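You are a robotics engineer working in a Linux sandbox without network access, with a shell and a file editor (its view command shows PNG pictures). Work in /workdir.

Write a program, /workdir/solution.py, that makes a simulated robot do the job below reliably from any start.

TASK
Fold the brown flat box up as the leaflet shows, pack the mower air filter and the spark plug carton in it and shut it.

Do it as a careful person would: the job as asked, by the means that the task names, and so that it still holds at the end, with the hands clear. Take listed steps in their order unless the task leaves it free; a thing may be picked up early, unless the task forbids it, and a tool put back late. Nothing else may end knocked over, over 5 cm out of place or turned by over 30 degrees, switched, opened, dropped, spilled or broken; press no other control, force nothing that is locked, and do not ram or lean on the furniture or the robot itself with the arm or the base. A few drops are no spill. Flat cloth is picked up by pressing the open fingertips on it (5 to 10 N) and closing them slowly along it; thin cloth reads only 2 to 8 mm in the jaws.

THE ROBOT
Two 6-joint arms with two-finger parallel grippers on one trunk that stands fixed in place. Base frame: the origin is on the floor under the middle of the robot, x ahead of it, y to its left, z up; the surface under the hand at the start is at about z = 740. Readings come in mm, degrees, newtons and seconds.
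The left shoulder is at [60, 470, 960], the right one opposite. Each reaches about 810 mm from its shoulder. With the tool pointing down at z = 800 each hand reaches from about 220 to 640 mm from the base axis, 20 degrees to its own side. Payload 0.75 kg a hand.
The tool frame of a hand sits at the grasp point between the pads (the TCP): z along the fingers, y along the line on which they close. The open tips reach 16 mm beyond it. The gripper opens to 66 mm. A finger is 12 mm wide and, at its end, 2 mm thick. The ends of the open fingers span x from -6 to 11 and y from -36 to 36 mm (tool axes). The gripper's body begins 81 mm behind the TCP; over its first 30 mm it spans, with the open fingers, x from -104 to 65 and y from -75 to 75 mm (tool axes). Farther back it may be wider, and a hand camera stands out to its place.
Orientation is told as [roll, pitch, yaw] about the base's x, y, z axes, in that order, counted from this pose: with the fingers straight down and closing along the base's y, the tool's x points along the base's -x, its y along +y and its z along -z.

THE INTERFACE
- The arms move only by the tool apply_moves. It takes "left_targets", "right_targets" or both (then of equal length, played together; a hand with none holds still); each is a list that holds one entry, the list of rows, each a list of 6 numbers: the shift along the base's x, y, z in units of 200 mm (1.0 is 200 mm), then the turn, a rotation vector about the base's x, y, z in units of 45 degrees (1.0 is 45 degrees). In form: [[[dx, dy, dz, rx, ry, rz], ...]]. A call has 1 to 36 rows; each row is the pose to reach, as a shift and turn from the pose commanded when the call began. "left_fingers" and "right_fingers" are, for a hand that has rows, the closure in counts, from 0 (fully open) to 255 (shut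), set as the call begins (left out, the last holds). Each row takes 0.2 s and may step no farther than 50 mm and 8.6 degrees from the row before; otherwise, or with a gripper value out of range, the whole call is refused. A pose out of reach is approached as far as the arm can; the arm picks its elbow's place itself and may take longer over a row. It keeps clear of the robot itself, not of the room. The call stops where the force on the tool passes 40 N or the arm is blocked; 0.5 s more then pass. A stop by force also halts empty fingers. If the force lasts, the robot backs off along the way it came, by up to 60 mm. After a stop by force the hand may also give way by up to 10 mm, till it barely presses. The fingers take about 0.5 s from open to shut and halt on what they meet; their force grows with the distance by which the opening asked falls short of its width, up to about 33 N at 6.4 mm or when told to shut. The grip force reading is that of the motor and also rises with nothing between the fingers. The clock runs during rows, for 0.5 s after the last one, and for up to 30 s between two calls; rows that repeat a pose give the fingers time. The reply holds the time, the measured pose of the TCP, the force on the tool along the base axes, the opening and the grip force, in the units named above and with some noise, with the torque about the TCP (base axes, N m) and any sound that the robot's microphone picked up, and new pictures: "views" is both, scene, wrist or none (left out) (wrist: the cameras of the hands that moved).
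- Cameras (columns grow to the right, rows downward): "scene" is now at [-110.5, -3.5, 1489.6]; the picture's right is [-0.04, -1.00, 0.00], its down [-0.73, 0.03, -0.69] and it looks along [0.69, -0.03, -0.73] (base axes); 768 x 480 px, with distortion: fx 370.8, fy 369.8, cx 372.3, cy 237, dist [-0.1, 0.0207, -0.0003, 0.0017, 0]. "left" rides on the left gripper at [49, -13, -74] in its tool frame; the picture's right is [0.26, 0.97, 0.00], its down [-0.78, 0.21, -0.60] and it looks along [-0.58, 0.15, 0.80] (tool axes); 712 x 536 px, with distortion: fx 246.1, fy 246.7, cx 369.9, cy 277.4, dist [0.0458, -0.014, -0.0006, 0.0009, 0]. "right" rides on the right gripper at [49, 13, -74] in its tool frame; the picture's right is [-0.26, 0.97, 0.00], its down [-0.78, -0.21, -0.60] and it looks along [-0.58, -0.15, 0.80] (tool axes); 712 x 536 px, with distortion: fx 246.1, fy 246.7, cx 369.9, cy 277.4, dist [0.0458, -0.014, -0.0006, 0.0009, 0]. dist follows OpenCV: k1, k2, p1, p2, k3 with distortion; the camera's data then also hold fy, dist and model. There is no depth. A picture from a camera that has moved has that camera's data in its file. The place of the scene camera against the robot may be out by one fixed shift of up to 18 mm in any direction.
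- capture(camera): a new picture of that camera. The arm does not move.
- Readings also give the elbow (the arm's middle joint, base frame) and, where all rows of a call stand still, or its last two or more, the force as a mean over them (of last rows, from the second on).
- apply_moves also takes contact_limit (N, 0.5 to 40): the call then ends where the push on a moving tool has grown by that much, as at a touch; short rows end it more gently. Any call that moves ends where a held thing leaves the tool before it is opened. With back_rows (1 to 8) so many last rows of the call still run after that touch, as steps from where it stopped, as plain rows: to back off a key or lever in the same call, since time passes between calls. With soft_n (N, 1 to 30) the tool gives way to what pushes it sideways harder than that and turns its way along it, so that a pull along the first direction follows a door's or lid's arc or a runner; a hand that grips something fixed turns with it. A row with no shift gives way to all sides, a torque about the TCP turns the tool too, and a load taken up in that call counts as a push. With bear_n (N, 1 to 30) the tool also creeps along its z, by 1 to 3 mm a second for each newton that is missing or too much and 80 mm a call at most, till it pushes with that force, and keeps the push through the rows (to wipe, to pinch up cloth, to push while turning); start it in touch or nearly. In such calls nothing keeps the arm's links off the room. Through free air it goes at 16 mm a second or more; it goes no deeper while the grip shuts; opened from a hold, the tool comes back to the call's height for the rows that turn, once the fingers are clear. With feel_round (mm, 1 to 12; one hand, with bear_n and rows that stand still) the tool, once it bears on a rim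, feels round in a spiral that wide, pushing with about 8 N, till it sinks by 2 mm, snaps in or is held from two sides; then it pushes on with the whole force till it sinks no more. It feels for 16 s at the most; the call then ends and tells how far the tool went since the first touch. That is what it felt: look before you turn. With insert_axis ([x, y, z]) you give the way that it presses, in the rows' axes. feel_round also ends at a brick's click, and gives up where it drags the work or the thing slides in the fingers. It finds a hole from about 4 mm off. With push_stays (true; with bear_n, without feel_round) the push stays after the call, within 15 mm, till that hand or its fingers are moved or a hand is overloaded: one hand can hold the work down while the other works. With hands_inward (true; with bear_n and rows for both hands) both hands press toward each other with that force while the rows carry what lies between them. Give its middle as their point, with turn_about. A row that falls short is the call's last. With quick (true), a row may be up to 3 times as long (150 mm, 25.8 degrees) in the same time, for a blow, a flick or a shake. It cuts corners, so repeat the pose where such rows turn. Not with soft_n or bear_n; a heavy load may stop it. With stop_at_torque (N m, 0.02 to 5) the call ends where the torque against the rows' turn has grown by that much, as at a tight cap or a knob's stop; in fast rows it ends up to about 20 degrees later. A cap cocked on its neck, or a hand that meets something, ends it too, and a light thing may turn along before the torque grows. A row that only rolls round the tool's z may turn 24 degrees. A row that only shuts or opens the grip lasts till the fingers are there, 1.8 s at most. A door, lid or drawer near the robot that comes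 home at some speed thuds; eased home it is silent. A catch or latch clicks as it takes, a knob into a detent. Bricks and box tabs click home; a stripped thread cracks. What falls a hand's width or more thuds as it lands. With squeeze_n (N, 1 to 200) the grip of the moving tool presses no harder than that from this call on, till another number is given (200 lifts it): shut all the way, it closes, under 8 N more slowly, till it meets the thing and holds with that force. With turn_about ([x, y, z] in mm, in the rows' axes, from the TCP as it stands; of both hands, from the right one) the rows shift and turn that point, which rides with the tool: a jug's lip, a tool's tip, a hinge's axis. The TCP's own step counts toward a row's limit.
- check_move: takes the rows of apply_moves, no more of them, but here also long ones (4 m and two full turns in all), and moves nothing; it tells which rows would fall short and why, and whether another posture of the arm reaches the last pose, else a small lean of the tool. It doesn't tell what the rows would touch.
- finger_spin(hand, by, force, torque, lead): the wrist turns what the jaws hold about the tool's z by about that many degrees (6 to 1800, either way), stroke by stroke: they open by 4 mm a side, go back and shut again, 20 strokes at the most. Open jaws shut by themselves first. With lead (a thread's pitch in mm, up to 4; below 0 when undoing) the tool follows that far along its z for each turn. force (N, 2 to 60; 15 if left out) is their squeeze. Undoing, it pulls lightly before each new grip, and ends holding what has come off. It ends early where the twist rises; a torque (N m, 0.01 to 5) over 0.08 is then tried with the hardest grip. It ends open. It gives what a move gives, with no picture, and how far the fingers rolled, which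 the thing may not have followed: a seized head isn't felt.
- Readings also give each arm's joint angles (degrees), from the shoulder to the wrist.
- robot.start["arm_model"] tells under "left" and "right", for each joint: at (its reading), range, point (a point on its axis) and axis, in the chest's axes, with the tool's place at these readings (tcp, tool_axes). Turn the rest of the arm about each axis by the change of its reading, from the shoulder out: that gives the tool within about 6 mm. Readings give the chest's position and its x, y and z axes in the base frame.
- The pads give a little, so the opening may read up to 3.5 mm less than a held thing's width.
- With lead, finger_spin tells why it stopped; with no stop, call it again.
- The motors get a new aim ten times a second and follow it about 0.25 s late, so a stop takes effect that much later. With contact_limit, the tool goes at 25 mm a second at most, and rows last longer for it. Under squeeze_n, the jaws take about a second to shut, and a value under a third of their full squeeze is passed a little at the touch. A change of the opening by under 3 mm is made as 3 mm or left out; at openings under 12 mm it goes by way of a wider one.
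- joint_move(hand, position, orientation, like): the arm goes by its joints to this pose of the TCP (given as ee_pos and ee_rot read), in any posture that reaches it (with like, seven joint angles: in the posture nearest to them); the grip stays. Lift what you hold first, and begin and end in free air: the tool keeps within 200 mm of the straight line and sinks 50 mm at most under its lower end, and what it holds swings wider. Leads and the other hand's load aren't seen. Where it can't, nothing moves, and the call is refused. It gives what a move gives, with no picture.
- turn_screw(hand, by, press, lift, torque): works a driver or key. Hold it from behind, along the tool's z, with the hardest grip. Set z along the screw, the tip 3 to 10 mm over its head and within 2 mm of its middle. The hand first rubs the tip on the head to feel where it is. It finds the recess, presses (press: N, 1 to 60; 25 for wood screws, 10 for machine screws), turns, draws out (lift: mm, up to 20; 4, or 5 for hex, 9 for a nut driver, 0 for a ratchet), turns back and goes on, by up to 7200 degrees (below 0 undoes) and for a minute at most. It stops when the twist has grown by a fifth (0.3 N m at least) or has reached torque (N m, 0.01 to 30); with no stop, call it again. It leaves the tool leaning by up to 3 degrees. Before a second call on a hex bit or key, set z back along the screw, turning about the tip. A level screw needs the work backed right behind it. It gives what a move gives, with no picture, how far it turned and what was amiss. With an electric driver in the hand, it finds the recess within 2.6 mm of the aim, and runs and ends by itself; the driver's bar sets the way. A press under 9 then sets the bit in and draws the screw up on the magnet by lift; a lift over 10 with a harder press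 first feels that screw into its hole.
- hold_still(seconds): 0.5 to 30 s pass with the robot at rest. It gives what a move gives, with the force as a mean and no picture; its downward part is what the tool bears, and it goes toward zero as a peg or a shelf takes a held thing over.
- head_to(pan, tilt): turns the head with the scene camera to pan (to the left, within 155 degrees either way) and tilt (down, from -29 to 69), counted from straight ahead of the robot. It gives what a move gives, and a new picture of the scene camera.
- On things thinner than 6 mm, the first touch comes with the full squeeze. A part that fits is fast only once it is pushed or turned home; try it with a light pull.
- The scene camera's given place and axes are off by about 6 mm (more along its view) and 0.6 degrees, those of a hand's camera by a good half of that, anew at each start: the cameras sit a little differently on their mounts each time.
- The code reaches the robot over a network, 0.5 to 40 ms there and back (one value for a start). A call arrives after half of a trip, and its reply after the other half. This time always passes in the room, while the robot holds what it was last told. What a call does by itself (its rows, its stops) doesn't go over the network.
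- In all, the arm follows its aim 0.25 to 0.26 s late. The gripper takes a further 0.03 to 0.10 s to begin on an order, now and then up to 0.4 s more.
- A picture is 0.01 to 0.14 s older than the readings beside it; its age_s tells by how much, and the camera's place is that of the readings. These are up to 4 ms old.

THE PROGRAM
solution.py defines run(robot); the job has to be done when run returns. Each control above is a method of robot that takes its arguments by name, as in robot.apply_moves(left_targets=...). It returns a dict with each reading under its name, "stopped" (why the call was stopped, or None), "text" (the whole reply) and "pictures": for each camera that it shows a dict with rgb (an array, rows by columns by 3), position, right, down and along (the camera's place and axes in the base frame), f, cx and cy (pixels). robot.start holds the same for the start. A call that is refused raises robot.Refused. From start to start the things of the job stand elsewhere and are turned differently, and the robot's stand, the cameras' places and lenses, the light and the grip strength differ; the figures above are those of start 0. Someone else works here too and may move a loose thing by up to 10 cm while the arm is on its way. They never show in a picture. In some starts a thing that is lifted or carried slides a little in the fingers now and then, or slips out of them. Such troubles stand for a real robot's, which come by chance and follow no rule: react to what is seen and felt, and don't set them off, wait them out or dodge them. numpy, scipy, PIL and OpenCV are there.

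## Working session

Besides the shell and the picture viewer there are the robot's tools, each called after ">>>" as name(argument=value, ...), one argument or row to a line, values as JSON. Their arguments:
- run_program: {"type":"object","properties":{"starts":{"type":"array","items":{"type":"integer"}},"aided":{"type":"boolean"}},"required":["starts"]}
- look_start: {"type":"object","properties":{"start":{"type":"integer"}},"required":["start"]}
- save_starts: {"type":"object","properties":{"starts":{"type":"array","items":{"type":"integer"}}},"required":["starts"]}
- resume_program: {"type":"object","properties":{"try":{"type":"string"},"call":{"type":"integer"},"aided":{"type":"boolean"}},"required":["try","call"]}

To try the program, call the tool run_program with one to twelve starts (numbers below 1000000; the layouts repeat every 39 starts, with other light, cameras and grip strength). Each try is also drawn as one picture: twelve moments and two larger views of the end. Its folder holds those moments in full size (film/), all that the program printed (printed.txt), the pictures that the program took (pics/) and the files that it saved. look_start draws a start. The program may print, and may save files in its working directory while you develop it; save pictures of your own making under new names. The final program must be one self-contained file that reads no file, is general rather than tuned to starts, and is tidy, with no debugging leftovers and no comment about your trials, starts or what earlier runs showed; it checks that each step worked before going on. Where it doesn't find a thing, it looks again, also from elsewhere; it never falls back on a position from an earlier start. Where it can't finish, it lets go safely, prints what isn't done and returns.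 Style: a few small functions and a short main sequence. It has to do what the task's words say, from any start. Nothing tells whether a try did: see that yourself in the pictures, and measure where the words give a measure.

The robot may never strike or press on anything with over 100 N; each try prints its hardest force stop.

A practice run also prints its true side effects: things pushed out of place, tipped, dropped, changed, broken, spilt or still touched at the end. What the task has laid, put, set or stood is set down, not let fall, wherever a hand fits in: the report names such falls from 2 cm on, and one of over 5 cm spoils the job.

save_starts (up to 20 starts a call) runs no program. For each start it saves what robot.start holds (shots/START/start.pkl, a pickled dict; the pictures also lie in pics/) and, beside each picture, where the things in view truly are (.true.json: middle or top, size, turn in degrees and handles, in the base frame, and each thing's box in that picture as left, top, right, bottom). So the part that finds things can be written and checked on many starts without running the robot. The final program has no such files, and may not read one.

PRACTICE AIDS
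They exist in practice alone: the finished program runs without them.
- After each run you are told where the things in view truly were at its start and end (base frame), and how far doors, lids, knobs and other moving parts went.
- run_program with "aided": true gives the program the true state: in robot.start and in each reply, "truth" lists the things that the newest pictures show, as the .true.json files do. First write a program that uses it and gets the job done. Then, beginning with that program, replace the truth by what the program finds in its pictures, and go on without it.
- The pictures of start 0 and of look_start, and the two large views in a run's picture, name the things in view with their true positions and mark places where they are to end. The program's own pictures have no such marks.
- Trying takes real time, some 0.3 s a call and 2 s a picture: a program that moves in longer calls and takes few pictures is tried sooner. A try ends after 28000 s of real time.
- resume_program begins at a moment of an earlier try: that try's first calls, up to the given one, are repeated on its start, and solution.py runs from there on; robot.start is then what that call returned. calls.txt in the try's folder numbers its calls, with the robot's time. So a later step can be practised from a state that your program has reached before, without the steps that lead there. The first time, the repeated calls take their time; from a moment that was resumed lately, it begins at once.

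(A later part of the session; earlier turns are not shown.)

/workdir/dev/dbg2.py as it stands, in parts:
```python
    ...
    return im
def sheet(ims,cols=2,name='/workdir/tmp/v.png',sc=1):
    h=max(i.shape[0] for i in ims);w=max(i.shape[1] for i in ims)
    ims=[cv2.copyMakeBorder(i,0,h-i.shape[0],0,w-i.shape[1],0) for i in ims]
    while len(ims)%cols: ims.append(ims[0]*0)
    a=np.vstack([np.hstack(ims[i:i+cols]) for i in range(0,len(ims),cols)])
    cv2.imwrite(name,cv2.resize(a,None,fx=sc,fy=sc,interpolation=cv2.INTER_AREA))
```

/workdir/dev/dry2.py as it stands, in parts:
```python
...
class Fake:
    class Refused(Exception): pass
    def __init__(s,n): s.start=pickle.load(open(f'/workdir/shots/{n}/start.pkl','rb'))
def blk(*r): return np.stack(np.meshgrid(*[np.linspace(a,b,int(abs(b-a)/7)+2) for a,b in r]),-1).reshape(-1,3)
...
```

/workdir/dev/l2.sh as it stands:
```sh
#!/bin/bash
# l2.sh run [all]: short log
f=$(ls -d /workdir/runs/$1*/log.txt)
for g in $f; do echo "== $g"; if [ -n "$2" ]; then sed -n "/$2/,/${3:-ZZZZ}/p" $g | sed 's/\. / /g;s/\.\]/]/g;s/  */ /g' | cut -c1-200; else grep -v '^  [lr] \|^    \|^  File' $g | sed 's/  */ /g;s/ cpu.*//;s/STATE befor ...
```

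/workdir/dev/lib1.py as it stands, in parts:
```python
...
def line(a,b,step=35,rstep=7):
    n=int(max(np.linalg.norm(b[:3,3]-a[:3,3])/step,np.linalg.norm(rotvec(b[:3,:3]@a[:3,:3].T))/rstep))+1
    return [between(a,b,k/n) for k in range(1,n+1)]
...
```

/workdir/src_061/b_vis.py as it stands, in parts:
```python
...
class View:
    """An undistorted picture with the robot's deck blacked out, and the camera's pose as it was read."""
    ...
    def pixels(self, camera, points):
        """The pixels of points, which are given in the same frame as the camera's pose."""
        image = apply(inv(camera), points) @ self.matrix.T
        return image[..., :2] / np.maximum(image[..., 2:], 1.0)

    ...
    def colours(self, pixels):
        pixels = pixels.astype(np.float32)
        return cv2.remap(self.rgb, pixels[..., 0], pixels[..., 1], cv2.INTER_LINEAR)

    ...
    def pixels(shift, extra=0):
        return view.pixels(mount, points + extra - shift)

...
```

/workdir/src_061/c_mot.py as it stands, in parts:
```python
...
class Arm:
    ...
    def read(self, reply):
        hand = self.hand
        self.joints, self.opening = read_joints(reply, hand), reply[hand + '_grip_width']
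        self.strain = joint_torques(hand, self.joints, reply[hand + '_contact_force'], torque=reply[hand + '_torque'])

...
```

```bash
cd /workdir && dev/l2.sh 062_start29 | cut -c1-170 | awk 'NR<=200' | grep -v '^> pinch\|^> slide_box' | head -90
```

```text
== /workdir/runs/062_start29/log.txt
> survey call 0 clock 0.0
CAL left True [ 0.5 -0.3 0.5 0. -0.3 1.1] [ 3.5 1.4 -2.7 0.1 0.1 -0. ] [382.8 102.2 -32.6] B[385, 104, 741]-33
CAL right True [ 1. 0.5 -0.1 -1.7 -1.9 -0.6] [ 2.7 -0.5 -7.3 -0. -0.2 -0. ] [386.1 104.9 -32.2] B[385, 104, 741]-33
> clear_space call 29 clock 64.8
ITEM [0] scene air filter (array([ 469.3, -209.2]), 154) | TRUE ([467.0, -210.0, 750.0], 155.0)
ITEM [1] scene spark plug carton (array([ 310.1, -168.9]), 6) | TRUE ([309.0, -168.0, 751.0], -173.0)
> fold_sides call 31 clock 64.8
LOOK [2, 3] ok 280/5 178/3 [359.5 183.4 -29.2] | TRUE B[358, 183, 742]-30
LOOK [4, 5] ok 276/7 188/2 [352.9 193.7 -28.8] | TRUE B[352, 193, 742]-29
> turn_box call 51 clock 99.0
LOOK [6, 7] BAD 177/40 60/79 [351.8 178.4 -8.1] | TRUE B[348, 179, 742]-11
LOOK [6, 7] ok 267/8 184/10 [348.4 179.4 -11.1] | TRUE B[348, 179, 742]-11
LOOK [8, 9] ok 265/8 195/3 [348.9 192.1 -10.7] | TRUE B[348, 192, 742]-11
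> turn_box call 82 clock 152.7
LOOK [10, 11] ok 281/7 190/10 [350.8 191.8 -5.8] | TRUE B[350, 192, 742]-6
LOOK [12, 13] ok 268/6 158/5 [342. 194.4 -6.1] side+=2 | TRUE B[343, 194, 742]-6
LOOK [14, 15] ok 269/7 148/6 [343.1 193. -6.8] side+=4 | TRUE B[343, 193, 742]-7
LOOK [16, 17] ok 262/6 163/6 [336.7 192.8 -8.2] side+=13 | TRUE B[337, 193, 742]-8
LOOK [18, 19] ok 265/8 154/9 [340.1 191.3 -8.9] side+=37 | TRUE B[339, 191, 742]-9
LOOK [20, 21] ok 252/7 145/1 [339.5 191.4 -9.3] side+=72 | TRUE B[339, 191, 742]-10
LOOK [22, 23] ok 248/6 140/1 [342.1 191.5 -9.1] side+=78 | TRUE B[342, 191, 742]-9
LOOK [24, 25] ok 255/6 140/0 [342.4 192.3 -9.5] side+=85 | TRUE B[342, 192, 742]-10
LOOK [26, 27] ok 317/5 149/7 [386. 201.6 -0.6] | TRUE B[385, 201, 742]-1
LOOK [28, 29] ok 312/2 186/4 [394.9 201.3 0.3] side-=8 | TRUE B[394, 200, 742]0
LOOK [30, 31] ok 324/3 226/9 [401.3 199.3 1. ] side-=28 | TRUE B[401, 198, 742]1
STOP stopped in row 3 (left hand): the held thing left the tool; the commanded pose is now the measured one
LOOK [32, 33] ok 384/1 206/1 [408.8 199.5 1.5] side-=62 | TRUE B[408, 198, 742]1
LOOK [34, 35] ok 367/1 208/2 [422.6 202.1 3.7] side-=80 | TRUE B[422, 201, 742]3
LOOK [36, 37] ok 378/1 161/3 [386.6 201.8 -0.4] | TRUE B[386, 201, 742]-1
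LOOK [38, 39] ok 345/2 191/12 [393.8 199.6 -0.3] side-=85 | TRUE B[394, 199, 742]0
> fold_ears call 323 clock 599.1
LOOK [40, 41] ok 362/3 137/14 [363.2 200.7 -0.4] | TRUE B[363, 200, 742]-1
> fold_ear front ear+ call 338 clock 625.8
LOOK [42, 43] ok 355/2 145/1 [364.8 201.2 -0.9] front ear+=97 | TRUE B[365, 201, 742]-1 !!front ear+=82
> fold_ear back ear+ call 353 clock 672.1
LOOK [44, 45] ok 367/1 132/5 [365.8 201.2 -1.1] back ear+=90 | TRUE B[366, 201, 742]-1 !!front ear+=82
> fold_ear front ear- call 372 clock 727.5
LOOK [46, 47] ok 372/2 182/14 [366.6 200.8 -1.8] front ear-=80 | TRUE B[366, 200, 742]-2 !!front ear+=82
> fold_ear back ear- call 383 clock 766.1
LOOK [48, 49] ok 394/1 267/20 [367.5 200.9 -1.8] back ear-=90 | TRUE B[367, 200, 742]-2 !!front ear+=82
> roll_front call 395 clock 817.0
LOOK [50, 51] ok 272/2 176/0 [310.8 93.9 -0.8] | TRUE B[311, 94, 742]-1 !!front ear+=82
> raise_front call 404 clock 833.5
LOOK [52, 53] ok 280/1 152/14 [310.6 97.7 -0.9] front=48 | TRUE B[310, 97, 742]-1 !!front ear+=88 !!front ear-=87
LOOK [54, 55] ok 249/0 152/17 [310.9 96.1 -0.8] | TRUE B[310, 95, 741]-1 !!front ear+=88 !!front ear-=87
> push_over call 434 clock 892.9
STOP stopped in row 3 (right hand): the force on the tool passed its limit at 40 N (the readings are from after the stop); the commanded pose is now the me
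> seat_inner_wall call 454 clock 940.3
LOOK [56, 57] BAD 86/170 72/132 [306.3 67.9 -4.1] front=45 rim=30 inner=100 | TRUE B[316, 227, 742]-1 !!inner=-1 !!rim=-1 !!front ear-=87 !!front ear+=87
LOOK [56, 57] ok 281/42 133/34 [315.8 227.8 -1.1] front=86 rim=60 inner=40 | TRUE B[316, 227, 742]-1 !!inner=-1 !!rim=-1 !!front=42 !!front ear-=87 !!front ear+=87
LOOK [58, 59] ok 203/36 102/26 [310.1 96.7 -0.6] | TRUE B[310, 96, 742]-1 !!front ear+=87 !!rim=-1 !!front=42 !!inner=-1 !!front ear-=87
LOOK [60, 61] BAD 154/35 122/36 [310.9 98.9 -0.5] | TRUE B[310, 96, 741]-1 !!inner=-1 !!front ear+=87 !!rim=-1 !!front ear-=87 !!front=42
LOOK [60, 61] BAD 153/35 126/36 [311. 99.1 -0.6] | TRUE B[310, 96, 741]-1 !!inner=-1 !!front ear+=87 !!rim=-1 !!front ear-=87 !!front=42
LOOK [62, 63] BAD 161/36 100/30 [310.9 96.8 -0.4] | TRUE B[310, 96, 741]-1 !!front ear+=87 !!front ear-=87 !!front=42 !!rim=-1 !!inner=-1
LOOK [62, 63] BAD 150/35 96/31 [311. 98.7 -0.5] | TRUE B[310, 96, 741]-1 !!front ear+=87 !!front ear-=87 !!front=42 !!rim=-1 !!inner=-1
LOOK [64, 65] ok 171/40 0/0 [313.5 96.9 0.1] | TRUE B[310, 96, 741]-1 !!front ear+=87 !!front ear-=87 !!front=42 !!rim=-1 !!inner=-1
> push_over call 509 clock 1046.6
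STOP stopped in row 2 (right hand): the force on the tool passed its limit at 46 N (the readings are from after the stop); the commanded pose is now the me
> seat_inner_wall call 529 clock 1096.1
LOOK [66, 67] BAD 75/190 71/139 [309.2 69.7 -1.4] front=50 rim=25 inner=90 | TRUE B[312, 226, 742]1 !!inner=1 !!rim=1 !!front ear+=87
LOOK [66, 67] ok 232/35 205/3 [311.9 226.1 1.9] front=40 rim=82 inner=100 | TRUE B[312, 226, 742]1 !!inner=1 !!rim=1 !!front ear+=87
LOOK [68, 69] ok 219/53 132/25 [309.7 94.3 -0.7] | TRUE B[310, 94, 742]-1 !!front ear+=87 !!rim=1 !!inner=1
LOOK [70, 71] BAD 180/51 136/35 [310.7 93.6 -0.5] | TRUE B[310, 93, 741]-1 !!inner=1 !!rim=1 !!front ear+=87
LOOK [70, 71] BAD 178/51 134/35 [311.1 93.5 -0.4] | TRUE B[310, 93, 741]-1 !!inner=1 !!rim=1 !!front ear+=87
LOOK [72, 73] BAD 180/51 129/31 [311.2 92.4 -0.4] | TRUE B[310, 93, 741]-1 !!front ear+=87 !!rim=1 !!inner=1
LOOK [72, 73] ok 168/56 134/9 [311.3 89.9 0.2] | TRUE B[310, 93, 741]-1 !!front ear+=87 !!rim=1 !!inner=1
> push_over call 584 clock 1201.1
STOP stopped in row 2 (right hand): the force on the tool passed its limit at 40 N (the readings are from after the stop); the commanded pose is now the me
> seat_inner_wall call 602 clock 1247.9
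STOP stopped in row 2 (right hand): the force on the tool passed its limit at 40 N (the readings are from after the stop); the commanded pose is now the me
LOOK [74, 75] BAD 55/130 90/68 [300.3 89.3 -1.4] front=71 rim=58 inner=15 | TRUE B[302, 178, 742]-1 !!inner=6 !!rim=-2 !!front=12 !!front ear+=87
LOOK [74, 75] ok 233/41 131/33 [302.2 178.6 -0.7] front=88 rim=60 inner=42 | TRUE B[302, 178, 742]-1 !!inner=6 !!rim=-2 !!front=12 !!front ear+=87
LOOK [76, 77] ok 224/39 105/24 [309. 95.3 -0.8] | TRUE B[309, 95, 742]-1 !!front ear+=87 !!front=12 !!rim=-2 !!inner=6
LOOK [78, 79] ok 177/32 128/36 [310.1 95.9 -0.5] | TRUE B[309, 94, 741]-1 !!front ear+=87 !!inner=6 !!front=12 !!rim=-2
> push_over call 666 clock 1369.9
STOP stopped in row 2 (right hand): the force on the tool passed its limit at 40 N (the readings are from after the stop); the commanded pose is now the me
> seat_inner_wall call 685 clock 1416.7
LOOK [80, 81] BAD 109/145 92/105 [316. 89.3 -0.3] front=73 rim=85 inner=90 | TRUE B[316, 169, 742]0 !!inner=22 !!rim=4 !!front=12 !!front ear+=87
LOOK [80, 81] ok 249/21 153/37 [316.1 169.8 0.5] front=86 rim=28 inner=90 | TRUE B[316, 169, 742]0 !!inner=22 !!rim=4 !!front=12 !!front ear+=87
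LOOK [82, 83] ok 205/30 88/29 [309. 96. -0.9] | TRUE B[310, 95, 742]-1 !!front ear+=87 !!front=20 !!rim=4 !!inner=22
LOOK [84, 85] ok 167/31 129/38 [310.3 96.1 -0.4] | TRUE B[310, 95, 741]-1 !!inner=22 !!front ear+=87 !!front=22 !!rim=4
> push_over call 737 clock 1518.5
STOP stopped in row 4 (right hand): the held thing left the tool; the commanded pose is now the measured one
> seat_inner_wall call 755 clock 1565.3
STOP stopped in row 10 (right hand): the held thing left the tool; the commanded pose is now the measured one
LOOK [86, 87] BAD 94/70 40/62 [279.2 121.1 4.5] front=84 rim=25 inner=50 | TRUE B[276, 159, 742]3 !!inner=59 !!front=41 !!front ear+=87 !!front ear-=87
LOOK [86, 87] ok 230/5 173/0 [276.4 159.4 3.2] front=40 rim=36 inner=49 | TRUE B[276, 159, 742]3 !!inner=59 !!rim=26 !!front ear+=87 !!front ear-=87
Traceback (most recent call last):
<run_path>.Trouble: the inner wall's tabs do not click home
```

View /workdir/runs/062_start29/film.png

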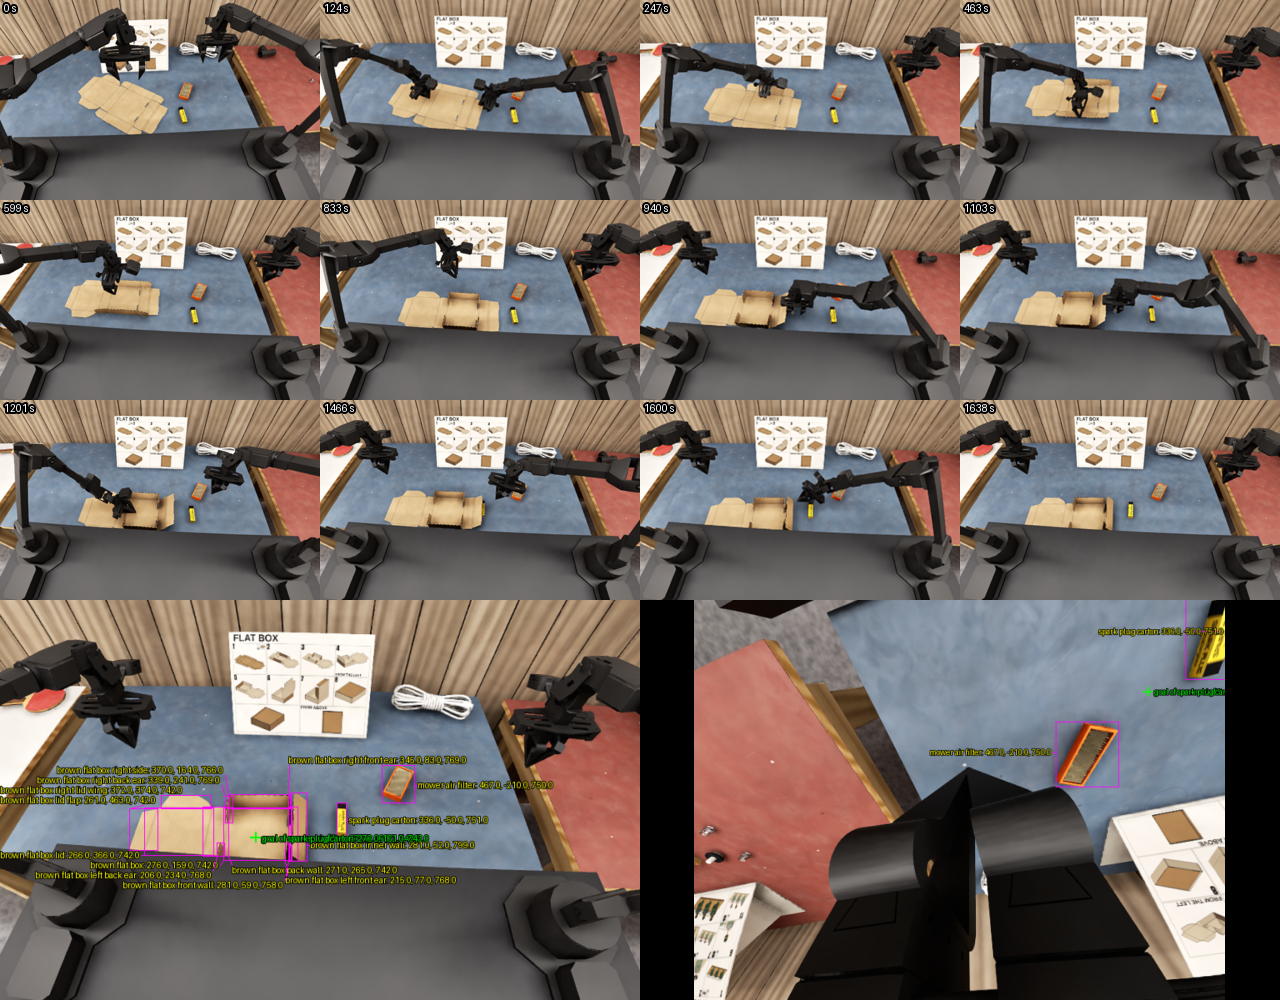

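```bash
cd /workdir && dev/l2.sh 062_start29 'call 404 ' 'call 454 ' | cut -c1-170; dev/l2.sh 062_start29 'call 51 ' 'LOOK' | cut -c1-150
```

```text
== /workdir/runs/062_start29/log.txt
STATE before raise_front call 404 clock 833.5 real 1271
 l [85 21 63] [112 21 61] e [ 1 -2 2] P 0 F [ 1 -1 2] w 26.8 t 836 
 l [81 14 32] [108 14 30] e [-0 -1 0] P 0 F [-5 3 2] w 26.8 t 840 
 l [95 13 31] [97 13 31] e [ 1 -2 0] P 0 F [ 0 -1 3] w 2.2 g 29 t 841 B[312, 94, 741]-1
 r [ 64 -199 8] [ 64 -186 24] e [4 1 4] P 0 F [ 3 2 23] w 20.5 t 849 C[316, -164, 765]-174t20 side+=84.3
 l [93 16 48] [95 16 47] e [-0 1 -1] P 0 F [ 1 -0 -5] w 2.0 g 29 t 851 B[311, 96, 750]-1t4 C[315, -165, 765]-174t20 side+=79.8
 r [ 59 -174 -1] [ 59 -160 16] e [-1 -5 -5] P 0 F [ -8 -14 23] w 22.2 t 853 B[311, 96, 751]-1t5 C[309, -157, 755]-177t35
 l [92 18 31] [94 18 31] e [-1 3 -0] P 18 F [ 2 1 20] w 2.0 g 29 t 854 B[308, 98, 742]-1 front=3.0 rim=1.6 inner=1.3 side+=83.0
 r [ 61 -84 67] [ 61 -67 86] e [ 1 -8 -23] P 0 F [-2 -5 2] w 25.3 t 860 B[308, 98, 741]-1 C[309, -167, 751]-177 front=84.3 rim=0.8 inner=0.0 front ear+=88.6 side-=83.1 fr
 r [ 57 -180 77] [ 57 -165 94] e [ -3 -6 -18] P 0 F [ 5 4 -4] w 22.4 t 873 front=48.7 rim=0.1 front ear+=87.7 front ear-=87.2
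 l [93 17 31] [95 17 31] e [-0 2 0] P 0 F [-1 4 6] w 2.0 g 29 t 875 B[310, 97, 741]-1
 l [82 17 32] [106 17 30] e [-0 2 0] P 0 F [0 0 0] w 24.0 t 877 B[310, 97, 742]-1 side+=83.6
 l [ 87 27 110] [110 27 108] e [-0 0 -1] P 0 F [ 2 -2 -3] w 24.0 t 879 
 r [ 2 -188 131] [ 2 -166 137] e [ 2 -6 -16] P 0 F [ 1 -0 -4] w 22.4 t 882 
LOOK [52, 53] ok 280/1 152/14 [310.6 97.7 -0.9] front=48 | TRUE B[310, 97, 742]-1 !!front ear+=88 !!front ear-=87 cpu 1.4
STATE before slide_box 310 95 call 426 clock 881.5 real 1348
 l [ 0 35 33] e [ 0 -0 -0] P 0 F [-3 2 3] w 0.0 t 886 
 l [ 1 34 9] e [ 1 -1 0] P 0 F [-2 2 4] w 0.0 t 888 
 l [ 1 32 6] e [ 1 -3 3] P 0 F [-2 2 7] w 0.0 t 889 B[310, 95, 741]-1
 l [ 0 32 5] e [ 0 -2 2] P 20 F [ 1 1 18] w 0.0 t 891 
 l [ 1 32 5] e [ 1 -3 2] P 20 F [-1 1 21] w 0.0 t 892 
 r [ -0 -183 139] [ -1 -162 146] e [-0 -2 -8] P 0 F [-3 -5 -1] w 22.4 t 893 
LOOK [54, 55] ok 249/0 152/17 [310.9 96.1 -0.8] | TRUE B[310, 95, 741]-1 !!front ear+=88 !!front ear-=87 cpu 0.3
STATE before push_over call 434 clock 892.9 real 1362
 r [ 3 -212 13] [ 3 -185 54] e [3 2 5] P 0 F [ 1 4 28] w 49.5 t 900 C[310, -165, 752]-177t9
STOP stopped in row 3 (right hand): the force on the tool passed its limit at 40 N (the readings are from after the stop); the commanded pose is now the me
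 r [ 5 -207 14] [ 5 -178 57] e [0 0 0] P 0 F [ 3 4 -2] w 51.7 t 901 C[311, -163, 752]-177t6
 r [ 3 -96 21] [ 3 -65 58] e [ 3 -9 -14] P 6 F [-3 -4 1] w 49.1 t 906 B[312, 145, 742]-1 C[311, -163, 751]-177 front=63.2 rim=1.0 inner=0.7
 r [ 1 -97 19] [ 1 -59 42] e [ 1 -10 -16] P 10 F [-4 -6 2] w 45.1 t 908 B[313, 171, 742]-2 front=55.7
 r [ 2 -96 26] [ 3 -77 79] e [ 3 -3 -7] P 0 F [1 2 2] w 56.1 t 912 B[313, 174, 742]-2 front=48.7
 r [ 5 -90 28] [ 5 -60 76] e [ 5 -4 -7] P 0 F [ 1 -1 -3] w 56.1 t 914 B[314, 185, 741]-2 front=47.1
 r [ -0 -100 10] [ 0 -71 34] e [ -0 -14 -25] P 10 F [-0 -1 -2] w 38.1 t 916 B[314, 194, 742]-2 front=38.1 rim=-0.7 inner=-0.4
 r [ -3 -104 7] [ -3 -84 23] e [ -3 -18 -28] P 24 F [ 1 -0 2] w 25.1 t 917 
 r [ 2 -96 18] [ 2 -57 28] e [ 2 -11 -17] P 12 F [-4 -8 2] w 40.9 t 926 B[315, 204, 742]-2 front=44.1
 r [ 8 -96 27] [ 8 -58 27] e [ 8 -11 -6] P 12 F [ -8 -22 13] w 38.5 t 928 B[316, 214, 742]-1 front=45.1
 l [ 2 31 51] e [ 0 -1 0] P 0 F [ 4 -1 -5] w 0.0 t 930 B[316, 223, 742]-1 front=41.6 front ear+=87.1 front ear-=86.6
 l [ 2 34 114] e [0 3 4] P 0 F [ 0 -0 -5] w 0.0 t 932 B[316, 224, 742]-1
 l [ 23 307 243] e [ 2 2 -1] P 0 F [-0 -1 -4] w 0.0 t 937 
 r [ 5 -91 8] [ 5 -54 7] e [ 5 -8 -12] P 9 F [-2 -6 2] w 37.8 t 939 B[316, 227, 742]-1
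 r [ 3 -92 -1] [ 2 -61 -2] e [ 2 -7 -15] P 9 F [ 5 10 -1] w 30.8 t 940 
STATE before seat_inner_wall call 454 clock 940.3 real 1443
== /workdir/runs/062_start29/log.txt
STATE before turn_box call 51 clock 99.0 real 112
 r [ 29 -162 32] e [-0 -1 -1] P 0 F [ 0 -2 2] w 0.0 t 105 
 r [ 29 -158 9] e [-0 1 -0] P 0 F [-1 -3 2] w 0.0 t 108 
 r [ 30 -158 5] e [1 2 2] P 0 F [ 0 -4 6] w 0.0 t 109 B[352, 194, 742]-29
 r [ 30 -158 5] e [1 2 1] P 12 F [ 0 3 12] w 0.0 t 110 
 r [ 30 -158 4] e [1 2 1] P 12 F [-1 1 13] w 0.0 t 111 
 l [ 29 113 36] e [-1 1 3] P 0 F [0 1 2] w 0.0 t 114 
 l [ 29 113 9] e [-1 1 -0] P 0 F [1 1 2] w 0.0 t 115 
 l [ 27 113 4] e [-3 1 1] P 0 F [-5 1 8] w 0.0 t 117 
 l [ 27 113 4] e [-3 1 1] P 12 F [-1 0 17] w 0.0 t 118 
 l [ 27 113 4] e [-3 1 1] P 12 F [ 1 0 15] w 0.0 t 119 
 r [ 92 -151 4] e [-18 -2 1] P 12 F [-8 -9 15] w 0.0 t 122 B[367, 183, 742]-21
 l [-10 100 4] e [9 9 1] P 12 F [11 7 15] w 0.0 t 124 B[349, 180, 742]-13
 l [24 93 37] e [ -1 3 -11] P 0 F [ 1 0 -5] w 0.0 t 127 B[347, 180, 742]-12
 r [ 24 -183 49] e [-1 -0 1] P 0 F [ 2 4 -3] w 0.0 t 129 B[348, 179, 742]-11
 l [ 31 90 173] e [ 6 -3 3] P 0 F [ 1 -2 -4] w 0.0 t 131 
 r [ -14 -593 252] e [2 1 8] P 0 F [ 4 1 -0] w 0.0 t 136 
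LOOK [6, 7] BAD 177/40 60/79 [351.8 178.4 -8.1] | TRUE B[348, 179, 742]-11 cpu 0.3
```

```bash
cd /workdir && dev/l2.sh 062_start3 | cut -c1-150 | grep -v '^> pinch\|^> slide_box' | sed 's/LOOK \[[0-9, ]*\]/L/;s/| TRUE/|/' | head -110
```

```text
== /workdir/runs/062_start3/log.txt
> survey call 0 clock 0.0
CAL left True [ 0.9 0.2 -0.2 -4.1 -1.6 -1.8] [ 0.5 4.7 -1.3 -0.1 0.1 0. ] [440.9 76.2 29.8] B[431, 70, 741]29
CAL right True [ 0.8 0.4 -0.6 -2.1 -1.6 0.2] [-1.3 1. -4.9 -0. -0. 0. ] [437.3 71.5 29.3] B[431, 70, 741]29
> clear_space call 29 clock 64.1
ITEM [0] scene air filter (array([ 650.3, -133.3]), 97) | ([643.0, -135.0, 750.0], -83.0)
ITEM [1] scene spark plug carton (array([ 351.2, -189.4]), 93) | ([343.0, -189.0, 751.0], -89.0)
ITEM [2] scene air filter (array([ 650.3, -133.2]), 97) | ([643.0, -135.0, 750.0], -83.0)
> carry spark plug carton call 32 clock 64.1
ITEM [3] right spark plug carton (array([ 349.7, -189.6]), 90) | ([343.0, -189.0, 751.0], -89.0)
ITEM [4] right spark plug carton (array([ 349.6, -189.6]), 91) | ([343.0, -189.0, 751.0], -89.0)
ITEM [5] scene spark plug carton (array([ 302.9, -286.9]), 92) | ([294.0, -287.0, 751.0], -90.0)
> fold_sides call 49 clock 94.2
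L ok 245/3 161/20 [362.7 188. 31.2] | B[357, 187, 742]31
L ok 239/3 161/25 [353.5 196.1 31.7] | B[348, 195, 742]32
L ok 238/1 151/7 [342.7 191.1 31. ] side+=5 | B[337, 190, 742]31
L ok 233/3 164/7 [345.3 190.5 31.3] side+=11 | B[340, 190, 742]31
L ok 229/4 144/14 [343.8 191.1 30.6] side+=28 | B[338, 190, 742]30
STOP stopped in row 2 (left hand): the held thing left the tool; the commanded pose is now the measured one
L ok 219/4 141/2 [333.8 186.2 31.1] side+=66 | B[328, 186, 742]31
L ok 235/2 155/1 [347.2 192.1 32.1] side+=81 | B[342, 192, 742]32
L ok 239/2 147/2 [347.5 192.6 31.9] side+=85 | B[342, 192, 742]32
L ok 342/5 121/11 [389.4 198. 0.2] | B[384, 197, 742]0 back ear-=0.6
L ok 316/3 184/9 [398.7 196.3 0.9] side-=8 | B[393, 195, 742]1
L ok 350/2 229/15 [401.2 193.7 1.2] side-=30 | B[395, 193, 742]1
L ok 370/0 204/4 [404.5 191.5 0.8] side-=68 | B[399, 190, 742]1
L ok 365/1 209/5 [399.4 193. 0.4] side-=77 | B[394, 192, 742]0
L ok 341/3 203/10 [396.1 194.1 -0. ] side-=84 | B[390, 193, 742]0
> fold_ears call 284 clock 511.4
L ok 376/1 133/10 [363.4 202.5 -0.4] | B[358, 201, 742]0
> fold_ear front ear+ call 303 clock 542.1
L ok 341/1 130/1 [365.9 204.5 -0.6] front ear+=100 | B[360, 203, 742]-1 !!front ear+=83
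> fold_ear back ear+ call 318 clock 587.7
L ok 355/1 123/7 [366.8 204.1 -0.7] back ear+=90 | B[360, 203, 742]-1 !!front ear+=83
> fold_ear front ear- call 335 clock 641.9
L ok 357/1 192/12 [368.7 205.5 -1.1] front ear-=80 | B[362, 204, 742]-1 !!front ear+=83
> fold_ear back ear- call 345 clock 679.3
L ok 379/0 244/4 [368.5 205.9 -1. ] back ear-=90 | B[362, 205, 742]-1 !!front ear+=83
> roll_front call 357 clock 729.7
L ok 304/3 168/5 [308.8 94.4 -0.7] | B[303, 94, 742]-1 !!front ear+=83
> raise_front call 367 clock 746.9
L ok 283/3 173/0 [305.8 98.9 -1. ] front=51 | B[300, 98, 742]-1 !!front ear+=87 !!front ear-=87
L ok 254/1 158/1 [307.2 96.4 -1.1] | B[302, 96, 741]-1 !!front ear-=87 !!front ear+=87
> push_over call 393 clock 801.2
STOP stopped in row 4 (right hand): the held thing left the tool; the commanded pose is now the measured one
> seat_inner_wall call 414 clock 850.1
HEARD click, click
L ok 263/1 170/3 [309.5 97.7 -0.5] front=88 rim=84 inner=94 side+=90 front ear+=90 side-=86 front ear-=90 | B[303, 97, 742]-1
> crease_lid call 432 clock 886.8
L ok 337/3 137/1 [329.1 86.2 -0.6] | B[323, 85, 742]-1
L ok 323/1 243/12 [325.3 83.8 1.1] wing+=7 | B[319, 83, 742]1
L ok 292/1 243/9 [318.8 84.1 3.2] wing+=20 | B[312, 83, 742]3
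STOP stopped in row 4 (left hand): the held thing left the tool; the commanded pose is now the measured one
L ok 270/2 229/21 [303.9 85.4 4. ] wing+=42 | B[297, 85, 742]4
L ok 267/0 231/10 [313.8 87.8 3.5] wing+=68 | B[308, 87, 742]3
L ok 291/0 227/10 [322.6 88.6 3.7] wing+=89 | B[316, 88, 742]3
L ok 387/2 138/1 [385.9 68.1 0.2] | B[380, 67, 742]0
L ok 368/0 343/2 [391.8 66.3 -0.8] side-=88 wing-=12 | B[385, 65, 742]-1
L ok 406/1 327/2 [409.1 64.3 -0.1] wing-=25 | B[403, 63, 742]0
STOP stopped in row 6 (left hand): the held thing left the tool; the commanded pose is now the measured one
L ok 383/1 352/3 [408.1 66.2 0.4] wing-=66 | B[402, 65, 741]0
STOP stopped in row 6 (left hand): the force on the tool passed its limit at 40 N (the readings are from after the stop); the commanded pose is now th
STOP stopped in row 5 (left hand): the force on the tool passed its limit at 40 N (the readings are from after the stop); the commanded pose is now th
L ok 376/4 373/2 [413. 61.6 -3.2] wing-=65 | B[407, 60, 741]-3
L ok 366/2 365/1 [399. 62.4 -2.6] wing-=97 | B[393, 61, 742]-3 !!wing-=91
L ok 381/1 176/1 [399.6 52.2 -2.7] flap=8 | B[393, 51, 742]-3 !!wing-=91
L ok 396/1 186/3 [398.4 43.3 -3.4] flap=32 | B[392, 42, 741]-4
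L ok 389/1 179/2 [403. 46.5 -3.4] flap=55 | B[397, 45, 741]-4
L ok 388/1 172/1 [402.8 32. -3.2] flap=61 | B[396, 31, 742]-3
> raise_lid call 701 clock 1378.3
L ok 397/1 131/4 [365.4 40.3 -0.2] | B[359, 39, 742]-1
> lift_lid call 714 clock 1399.1
L ok 346/0 283/12 [365.4 42. -0.1] back=40 | B[358, 41, 741]0
> pack call 740 clock 1466.7
ITEM [88] scene air filter (array([ 651. , -133.7]), 97) | ([643.0, -135.0, 750.0], -83.0)
L ok 437/3 [363.9 42.1 -0.4] | B[358, 41, 741]0
> carry air filter call 742 clock 1466.7
ITEM [90] scene air filter (array([ 533.6, -183.8]), 98) | ([526.0, -185.0, 750.0], -82.0)
L ok 441/3 [364.3 42.2 -0.3] | B[358, 41, 741]0
> carry air filter call 753 clock 1488.3
ITEM [92] right air filter (array([ 534.1, -184. ]), 99) | ([526.0, -185.0, 750.0], -82.0)
ITEM [93] right air filter (array([ 533.5, -184.6]), 98) | ([526.0, -185.0, 750.0], -82.0)
ITEM [94] scene air filter (array([385.6, 48.5]), 91) | ([378.0, 48.0, 753.0], -90.0)
ITEM [95] scene spark plug carton (array([ 302.3, -287. ]), 92) | ([294.0, -287.0, 751.0], -90.0)
L ok 435/2 [364. 42.2 -0.3] | B[358, 41, 741]0
> carry spark plug carton call 772 clock 1523.7
ITEM [97] right spark plug carton (array([ 302.5, -286.5]), 90) | ([294.0, -287.0, 751.0], -90.0)
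ITEM [98] right spark plug carton (array([ 302.1, -286.8]), 90) | ([294.0, -287.0, 751.0], -90.0)
ITEM [99] scene spark plug carton (array([331.9, 47.5]), 98) | ([318.0, 49.0, 754.0], -90.0)
ITEM [100] scene air filter (array([386.1, 48.6]), 91) | ([378.0, 48.0, 753.0], -90.0)
ITEM [101] scene spark plug carton (array([331.9, 47.5]), 98) | ([318.0, 49.0, 754.0], -90.0)
> shut_lid call 791 clock 1558.4
L ok 438/2 [364.1 42.4 -0.3] back=40 | B[358, 41, 741]0
> tip_lid call 792 clock 1558.4
L ok 290/4 128/1 [364.5 38.6 -0.6] rim=89 inner=90 back=90 lid=57 flap=60 wing-=96 | B[358, 39, 741]0 B[358, 38, 741]0
> tuck_flap call 807 clock 1588.7
STOP stopped in row 5 (right hand): the held thing left the tool; the commanded pose is now the measured one
L ok 358/12 [366.1 40.4 -0.1] back=42 lid=58 flap=86 | B[360, 39, 741]-1 wing+=88.8 back ear-=88.6 !!flap=51 !!lid=50 !!wing-=89 !!back=
L ok 360/8 [366.1 40.1 -0.3] back=42 flap=66 | B[360, 39, 741]-1 !!flap=51 !!lid=50 !!wing-=89 !!back=49
> tip_lid call 830 clock 1638.6
STOP stopped in row 13 (left hand): the force on the tool passed its limit at 41 N (the readings are from after the stop); the commanded pose is now t
STOP stopped in row 5 (left hand): the force on the tool passed its limit at 42 N (the readings are from after the stop); the commanded pose is now th
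L BAD 121/179 58/81 [371.9 58.6 6.4] back=90 lid=62 flap=87 | B[362, -85, 793]-1t30 F[380, -58, 791]-95t30 C[323, -50, 788]-91t30 C
L BAD 213/89 32/92 [383.3 -54.6 -71.7] lid=54 flap=74 | B[362, -85, 793]-1t30 C[323, -50, 788]-91t30 C[323, -48, 787]-91t30 !!rim=8
L BAD 27/235 59/137 [393.5 8.1 2.6] lid=48 flap=58 | B[348, -229, 824]-1t50 !!rim=81 !!inner=98 !!flap=51 !!wing-=88
L BAD 171/130 68/120 [ 375.9 -93.4 -113.2] lid=42 flap=45 | B[348, -229, 824]-1t50 !!rim=81 !!inner=98 !!flap=51 !!wing-=88
L BAD 0/334 0/16 [390.1 58.6 7.3] lid=71 flap=87 | B[329, -431, 895]-1t75 !!rim=81 !!inner=98 !!back=39 !!lid=41 !!wing-=88
L BAD 141/96 22/132 [ 358.1 -313.9 -91.4] lid=61 flap=80 | B[329, -431, 895]-1t75 !!rim=81 !!inner=98 !!back=39 !!lid=41 !!wing-=88
Traceback (most recent call last):
<run_path>.Trouble: the box is not found again
```

```bash
cd /workdir && dev/l2.sh 062_start3 'call 792 ' 'BAD' | cut -c1-190
```

```text
== /workdir/runs/062_start3/log.txt
STATE before tip_lid call 792 clock 1558.4 real 2224
 r [ -4 -77 77] e [-4 0 -6] P 0 F [-1 -2 2] w 0.0 t 1564 
 r [ -1 -77 58] e [-1 1 -1] P 0 F [-3 -3 2] w 0.0 t 1566 
 r [ -0 -77 54] e [-0 0 1] P 0 F [-5 -3 4] w 0.0 t 1568 
 r [ 0 -78 53] e [ 0 -0 -0] P 22 F [ 4 5 15] w 0.0 t 1569 B[358, 41, 742]0 rim=83.1 inner=96.0
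 l [ -1 286 74] [ -1 290 69] e [-1 -1 -2] P 0 F [-1 -0 2] w 6.0 t 1575 rim=87.3 inner=91.8
 l [ -1 234 71] e [-1 0 -2] P 0 F [-3 1 2] w 0.0 t 1577 
 l [ -1 60 164] e [-1 3 -2] P 0 F [-4 4 1] w 0.0 t 1581 B[358, 40, 742]0 F[378, 47, 753]-90 rim=89.1 inner=90.0 back=90.5 lid=10.6
 l [ 1 -7 108] e [ 1 1 -0] P 0 F [-3 6 2] w 0.0 t 1584 F[377, 47, 753]-90 C[318, 48, 754]-90 rim=89.8 inner=89.4 lid=56.9
 r [ 0 -77 52] e [ 0 1 -1] P 0 F [-4 -3 3] w 0.0 t 1586 B[358, 40, 741]0 F[378, 47, 753]-90
 r [ 1 -164 141] e [1 1 1] P 0 F [ 0 -0 -4] w 0.0 t 1589 B[358, 39, 741]0 F[378, 46, 753]-90 C[318, 47, 754]-90
LOOK [103, 104] ok 290/4 128/1 [364.5 38.6 -0.6] rim=89 inner=90 back=90 lid=57 flap=60 wing-=96 | TRUE B[358, 39, 741]0 B[358, 38, 741]0 cpu 3.3
STATE before tuck_flap call 807 clock 1588.7 real 2271
 r [ 0 -72 144] [ 0 -43 173] e [ 0 1 -1] P 0 F [ 2 0 -3] w 41.5 t 1596 F[378, 45, 753]-90
 r [ -0 -70 116] [ -0 -41 145] e [-0 1 3] P 0 F [1 1 3] w 41.4 t 1598 lid=60.6 flap=63.4
 l [-0 97 35] e [-0 -1 1] P 0 F [-4 2 3] w 0.0 t 1601 
 l [ 1 87 34] e [ 1 1 -0] P 0 F [-3 3 4] w 0.0 t 1602 
 r [ 0 -68 108] [ 0 -38 138] e [ 0 -1 1] P 0 F [-4 -6 2] w 41.5 t 1604 B[359, 39, 741]0 F[378, 46, 753]-90 C[319, 47, 754]-90 back=86.2 lid=66.9 flap=67.8
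 r [ 0 -63 102] [ 1 -34 131] e [ 1 -2 2] P 0 F [-5 -7 4] w 41.5 t 1605 F[379, 46, 753]-90 lid=68.0 flap=88.0
 r [ 2 -56 95] [ 2 -27 124] e [ 3 -1 3] P 0 F [-4 -8 4] w 41.7 t 1606 B[359, 38, 741]0 F[379, 45, 753]-90 back=84.6 lid=62.7 flap=105.9
 r [ 3 -57 88] [ 3 -27 118] e [ 5 -1 4] P 0 F [ 3 -1 4] w 42.4 t 1608 C[319, 46, 754]-90 back=83.8 lid=65.7
 r [ 1 -61 78] [ 1 -30 109] e [ 5 -2 7] P 0 F [ 4 -1 6] w 43.2 g 5 t 1609 B[358, 38, 741]-1 F[378, 45, 753]-91 C[318, 47, 754]-91 lid=69.2 flap=104.9 wing-=90.4
 r [ 1 -63 68] [ 1 -32 100] e [ 6 -2 9] P 0 F [ 2 -5 7] w 44.2 g 9 t 1611 back=84.9 lid=72.7 wing-=89.7
STOP stopped in row 5 (right hand): the held thing left the tool; the commanded pose is now the measured one
 r [ -2 -68 50] [ -1 -32 86] e [ 4 -1 3] P 0 F [ 1 -1 7] w 50.9 g 8 t 1613 B[358, 39, 741]-1 C[318, 48, 754]-91 back=86.3 lid=76.9 flap=94.0 wing-=89.1
 r [ 1 -85 49] [ 1 -32 80] e [ 1 -1 2] P 0 F [-6 -8 4] w 61.6 g 10 t 1616 B[360, 40, 741]0 F[379, 47, 753]-90 C[320, 48, 754]-90 lid=80.2 flap=65.6
 r [ 1 -105 49] [ 1 -42 69] e [ 1 -1 1] P 0 F [-5 -6 1] w 66.0 t 1618 B[360, 39, 741]-1 F[380, 46, 753]-90 back=90.5 lid=81.7 flap=61.5
 r [ 1 -105 38] [ 1 -42 59] e [1 1 7] P 7 F [-2 -2 18] w 66.0 t 1619 F[379, 46, 753]-90 front=90.5 back=89.2 lid=87.4 flap=34.6
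 l [ 0 207 172] e [-2 0 -1] P 0 F [ 4 -1 -4] w 0.0 t 1622 front ear+=90.1
 r [ 1 -207 131] [ 1 -144 151] e [ 1 -0 0] P 0 F [ 5 4 -2] w 66.0 t 1626 front=89.4 back=48.9 lid=49.8 flap=50.9
 l [-39 362 240] e [-6 0 -4] P 0 F [ 2 -1 -3] w 0.0 t 1630 
 r [ -23 -476 244] [ -24 -410 244] e [-0 -4 0] P 0 F [7 3 1] w 66.0 t 1633 
LOOK [105] ok 358/12 [366.1 40.4 -0.1] back=42 lid=58 flap=86 | TRUE B[360, 39, 741]-1 wing+=88.8 back ear-=88.6 !!flap=51 !!lid=50 !!wing-=89 !!back=49 cpu 2.6
LOOK [106] ok 360/8 [366.1 40.1 -0.3] back=42 flap=66 | TRUE B[360, 39, 741]-1 !!flap=51 !!lid=50 !!wing-=89 !!back=49 cpu 0.4
STATE before tip_lid call 830 clock 1638.6 real 2354
 r [ -2 -78 78] e [-1 -0 -5] P 0 F [-4 -4 3] w 0.3 t 1646 
 r [ -1 -77 60] e [-1 1 1] P 0 F [1 2 1] w 0.3 t 1649 
 r [ -2 -78 54] e [-2 -0 1] P 0 F [-4 -4 3] w 0.1 t 1650 
 r [ -2 -78 53] e [-2 -1 -0] P 22 F [ 3 3 16] w 0.0 t 1652 
 l [ -0 191 141] [ -0 196 137] e [-0 1 -2] P 0 F [-4 1 2] w 6.0 t 1659 B[360, 39, 742]-1 C[320, 47, 754]-90 rim=92.7 inner=86.5
 l [ -0 138 140] e [-0 0 -1] P 0 F [-4 2 2] w 0.0 t 1661 
STOP stopped in row 13 (left hand): the force on the tool passed its limit at 41 N (the readings are from after the stop); the commanded pose is now the me
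 l [ 11 11 155] e [0 0 0] P 0 F [ 2 1 -0] w 0.0 t 1664 B[369, 33, 751]-2t6 F[389, 39, 763]-92t6 C[329, 42, 764]-92t6 front=90.5 rim=94.1 inner=85.2 back=66.9 lid=58.7 back ear+=93.7 wing+=88
STOP stopped in row 5 (left hand): the force on the tool passed its limit at 42 N (the readings are from after the stop); the commanded pose is now the mea
 l [ 20 -0 153] e [0 0 0] P 0 F [ 2 -0 5] w 0.6 t 1665 B[378, 23, 741]-3 F[398, 32, 753]-93 C[338, 36, 754]-93 back=70.4 lid=58.1 front ear+=90.9 back ear+=94.6 wing-=88.5
 r [ 12 -94 51] e [ 0 -1 0] P 0 F [-2 -1 2] w 0.0 t 1666 front=89.9 front ear+=89.6
 r [ 0 -166 136] e [ 0 -1 -4] P 0 F [-1 1 -6] w 0.0 t 1670 B[362, -85, 793]-1t29 F[380, -58, 791]-95t29 C[323, -50, 788]-91t29 rim=82.7 inner=96.4 back=58.1 back ear+=88.0
LOOK [107, 108] BAD 121/179 58/81 [371.9 58.6 6.4] back=90 lid=62 flap=87 | TRUE B[362, -85, 793]-1t30 F[380, -58, 791]-95t30 C[323, -50, 788]-91t30 C[323, -48, 787]-91t30 !!rim=82 !!inner=9
```

```bash
cd /workdir && dev/l2.sh 061_start19 'before tuck_flap' 'LOOK' | cut -c1-190
```

```text
== /workdir/runs/061_start19/log.txt
STATE before tuck_flap call 939 clock 1818.3 real 1469
 r [ 0 -76 143] [ -0 -47 172] e [-0 1 -0] P 0 F [ 3 3 -3] w 41.7 t 1825 B[371, 36, 741]-1
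 r [ 1 -72 118] [ 1 -43 147] e [1 1 2] P 0 F [0 1 3] w 41.6 t 1827 lid=59.8 flap=59.0
 l [-0 98 33] e [-0 0 -1] P 0 F [-4 2 1] w 0.0 t 1830 
 l [-0 86 34] e [-0 -0 0] P 0 F [-5 4 2] w 0.0 t 1832 
 r [ 1 -68 108] [ 1 -39 137] e [ 1 -1 1] P 0 F [-4 -6 4] w 41.7 t 1834 B[371, 38, 741]-1 F[394, 44, 753]89 C[335, 48, 754]89 back=88.8 lid=63.0 flap=74.4
 r [ 1 -64 101] [ 1 -34 130] e [ 1 -2 1] P 0 F [-5 -8 4] w 41.9 t 1835 lid=64.6 flap=90.8
 r [ 0 -58 93] [ 0 -29 123] e [ 2 -2 0] P 0 F [-4 -8 4] w 41.9 t 1836 back=87.3 lid=60.4 flap=106.2
 r [ 1 -57 89] [ 0 -28 119] e [ 2 -1 3] P 0 F [ 2 -1 4] w 42.4 t 1838 B[371, 37, 741]-1 lid=61.7
 r [ 1 -60 77] [ 0 -30 108] e [ 2 -1 4] P 0 F [ 0 -2 5] w 43.4 g 5 t 1839 lid=66.6 flap=105.6
 r [ 1 -63 68] [ 0 -31 100] e [3 0 6] P 0 F [ 1 -2 6] w 44.5 g 9 t 1840 back=86.3 lid=71.0 flap=104.0
STOP stopped in row 4 (right hand): the held thing left the tool; the commanded pose is now the measured one
 r [ 0 -67 51] [ 0 -38 81] e [ 3 -1 -1] P 0 F [ 1 -1 3] w 42.1 t 1843 B[372, 37, 741]-1 lid=80.3 flap=100.0
 r [ 2 -77 56] [ 2 -41 77] e [ 2 -1 0] P 0 F [-6 -5 2] w 41.9 t 1845 lid=82.2 flap=91.9
 r [ 2 -105 52] [ 3 -42 73] e [ 2 -1 -0] P 0 F [-5 -6 2] w 65.9 t 1847 B[372, 36, 741]-1 F[394, 43, 753]89 C[336, 47, 754]89 lid=84.0
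 r [ 1 -111 26] [ 1 -48 46] e [ 1 -4 -5] P 7 F [-0 1 5] w 65.9 t 1849 B[372, 36, 741]-2 C[335, 47, 754]89 back=87.6 lid=94.9 flap=84.8 side-=89.6
 l [ -2 208 169] e [-3 1 -4] P 0 F [-1 -1 -5] w 0.0 t 1852 
 r [ 3 -207 130] [ 3 -145 150] e [ 3 -1 -1] P 0 F [ 5 5 -2] w 65.9 t 1856 
 l [-42 366 239] e [-4 3 -5] P 0 F [ 1 -0 -4] w 0.0 t 1859 
 r [ -17 -471 244] [ -19 -405 244] e [ 2 -1 -0] P 0 F [6 2 1] w 65.9 t 1862 
LOOK [74] ok 286/0 [369.8 39.6 -1.1] back=89 lid=91 flap=86 | TRUE B[372, 36, 741]-2 cpu 2.2
```

```bash
cd /workdir
python3 - <<'EOF'
import pickle,json,glob
exec(''.join(open(f).read() for f in sorted(glob.glob('/workdir/src/[ab]*.py'))))
tiles=[]
for n in range(39):
    st=pickle.load(open(f'shots/{n}/start.pkl','rb'));v=View('scene',st)
    grid=np.stack(np.meshgrid(np.arange(720,180,-3.),np.arange(20,-520,-3.),indexing='ij'),-1)
    im=v.colours(v.pixels(v.pose,np.dstack([grid,np.full(grid.shape[:2],740.)]))).astype(np.uint8)[...,::-1].copy()
    for y in(-265,-400): c=int((20-y)/3);cv2.line(im,(c,0),(c,180),(255,255,255),1)
    for x in(300,500): r=int((720-x)/3);cv2.line(im,(0,r),(180,r),(255,255,255),1)
    cv2.putText(im,str(n),(3,14),0,.5,(0,255,255),1);tiles.append(im)
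tiles.append(0*im)
cv2.imwrite('tmp/v.png',np.vstack([np.hstack(tiles[i:i+8]) for i in range(0,40,8)]))
EOF
```

```text
(no output)
```

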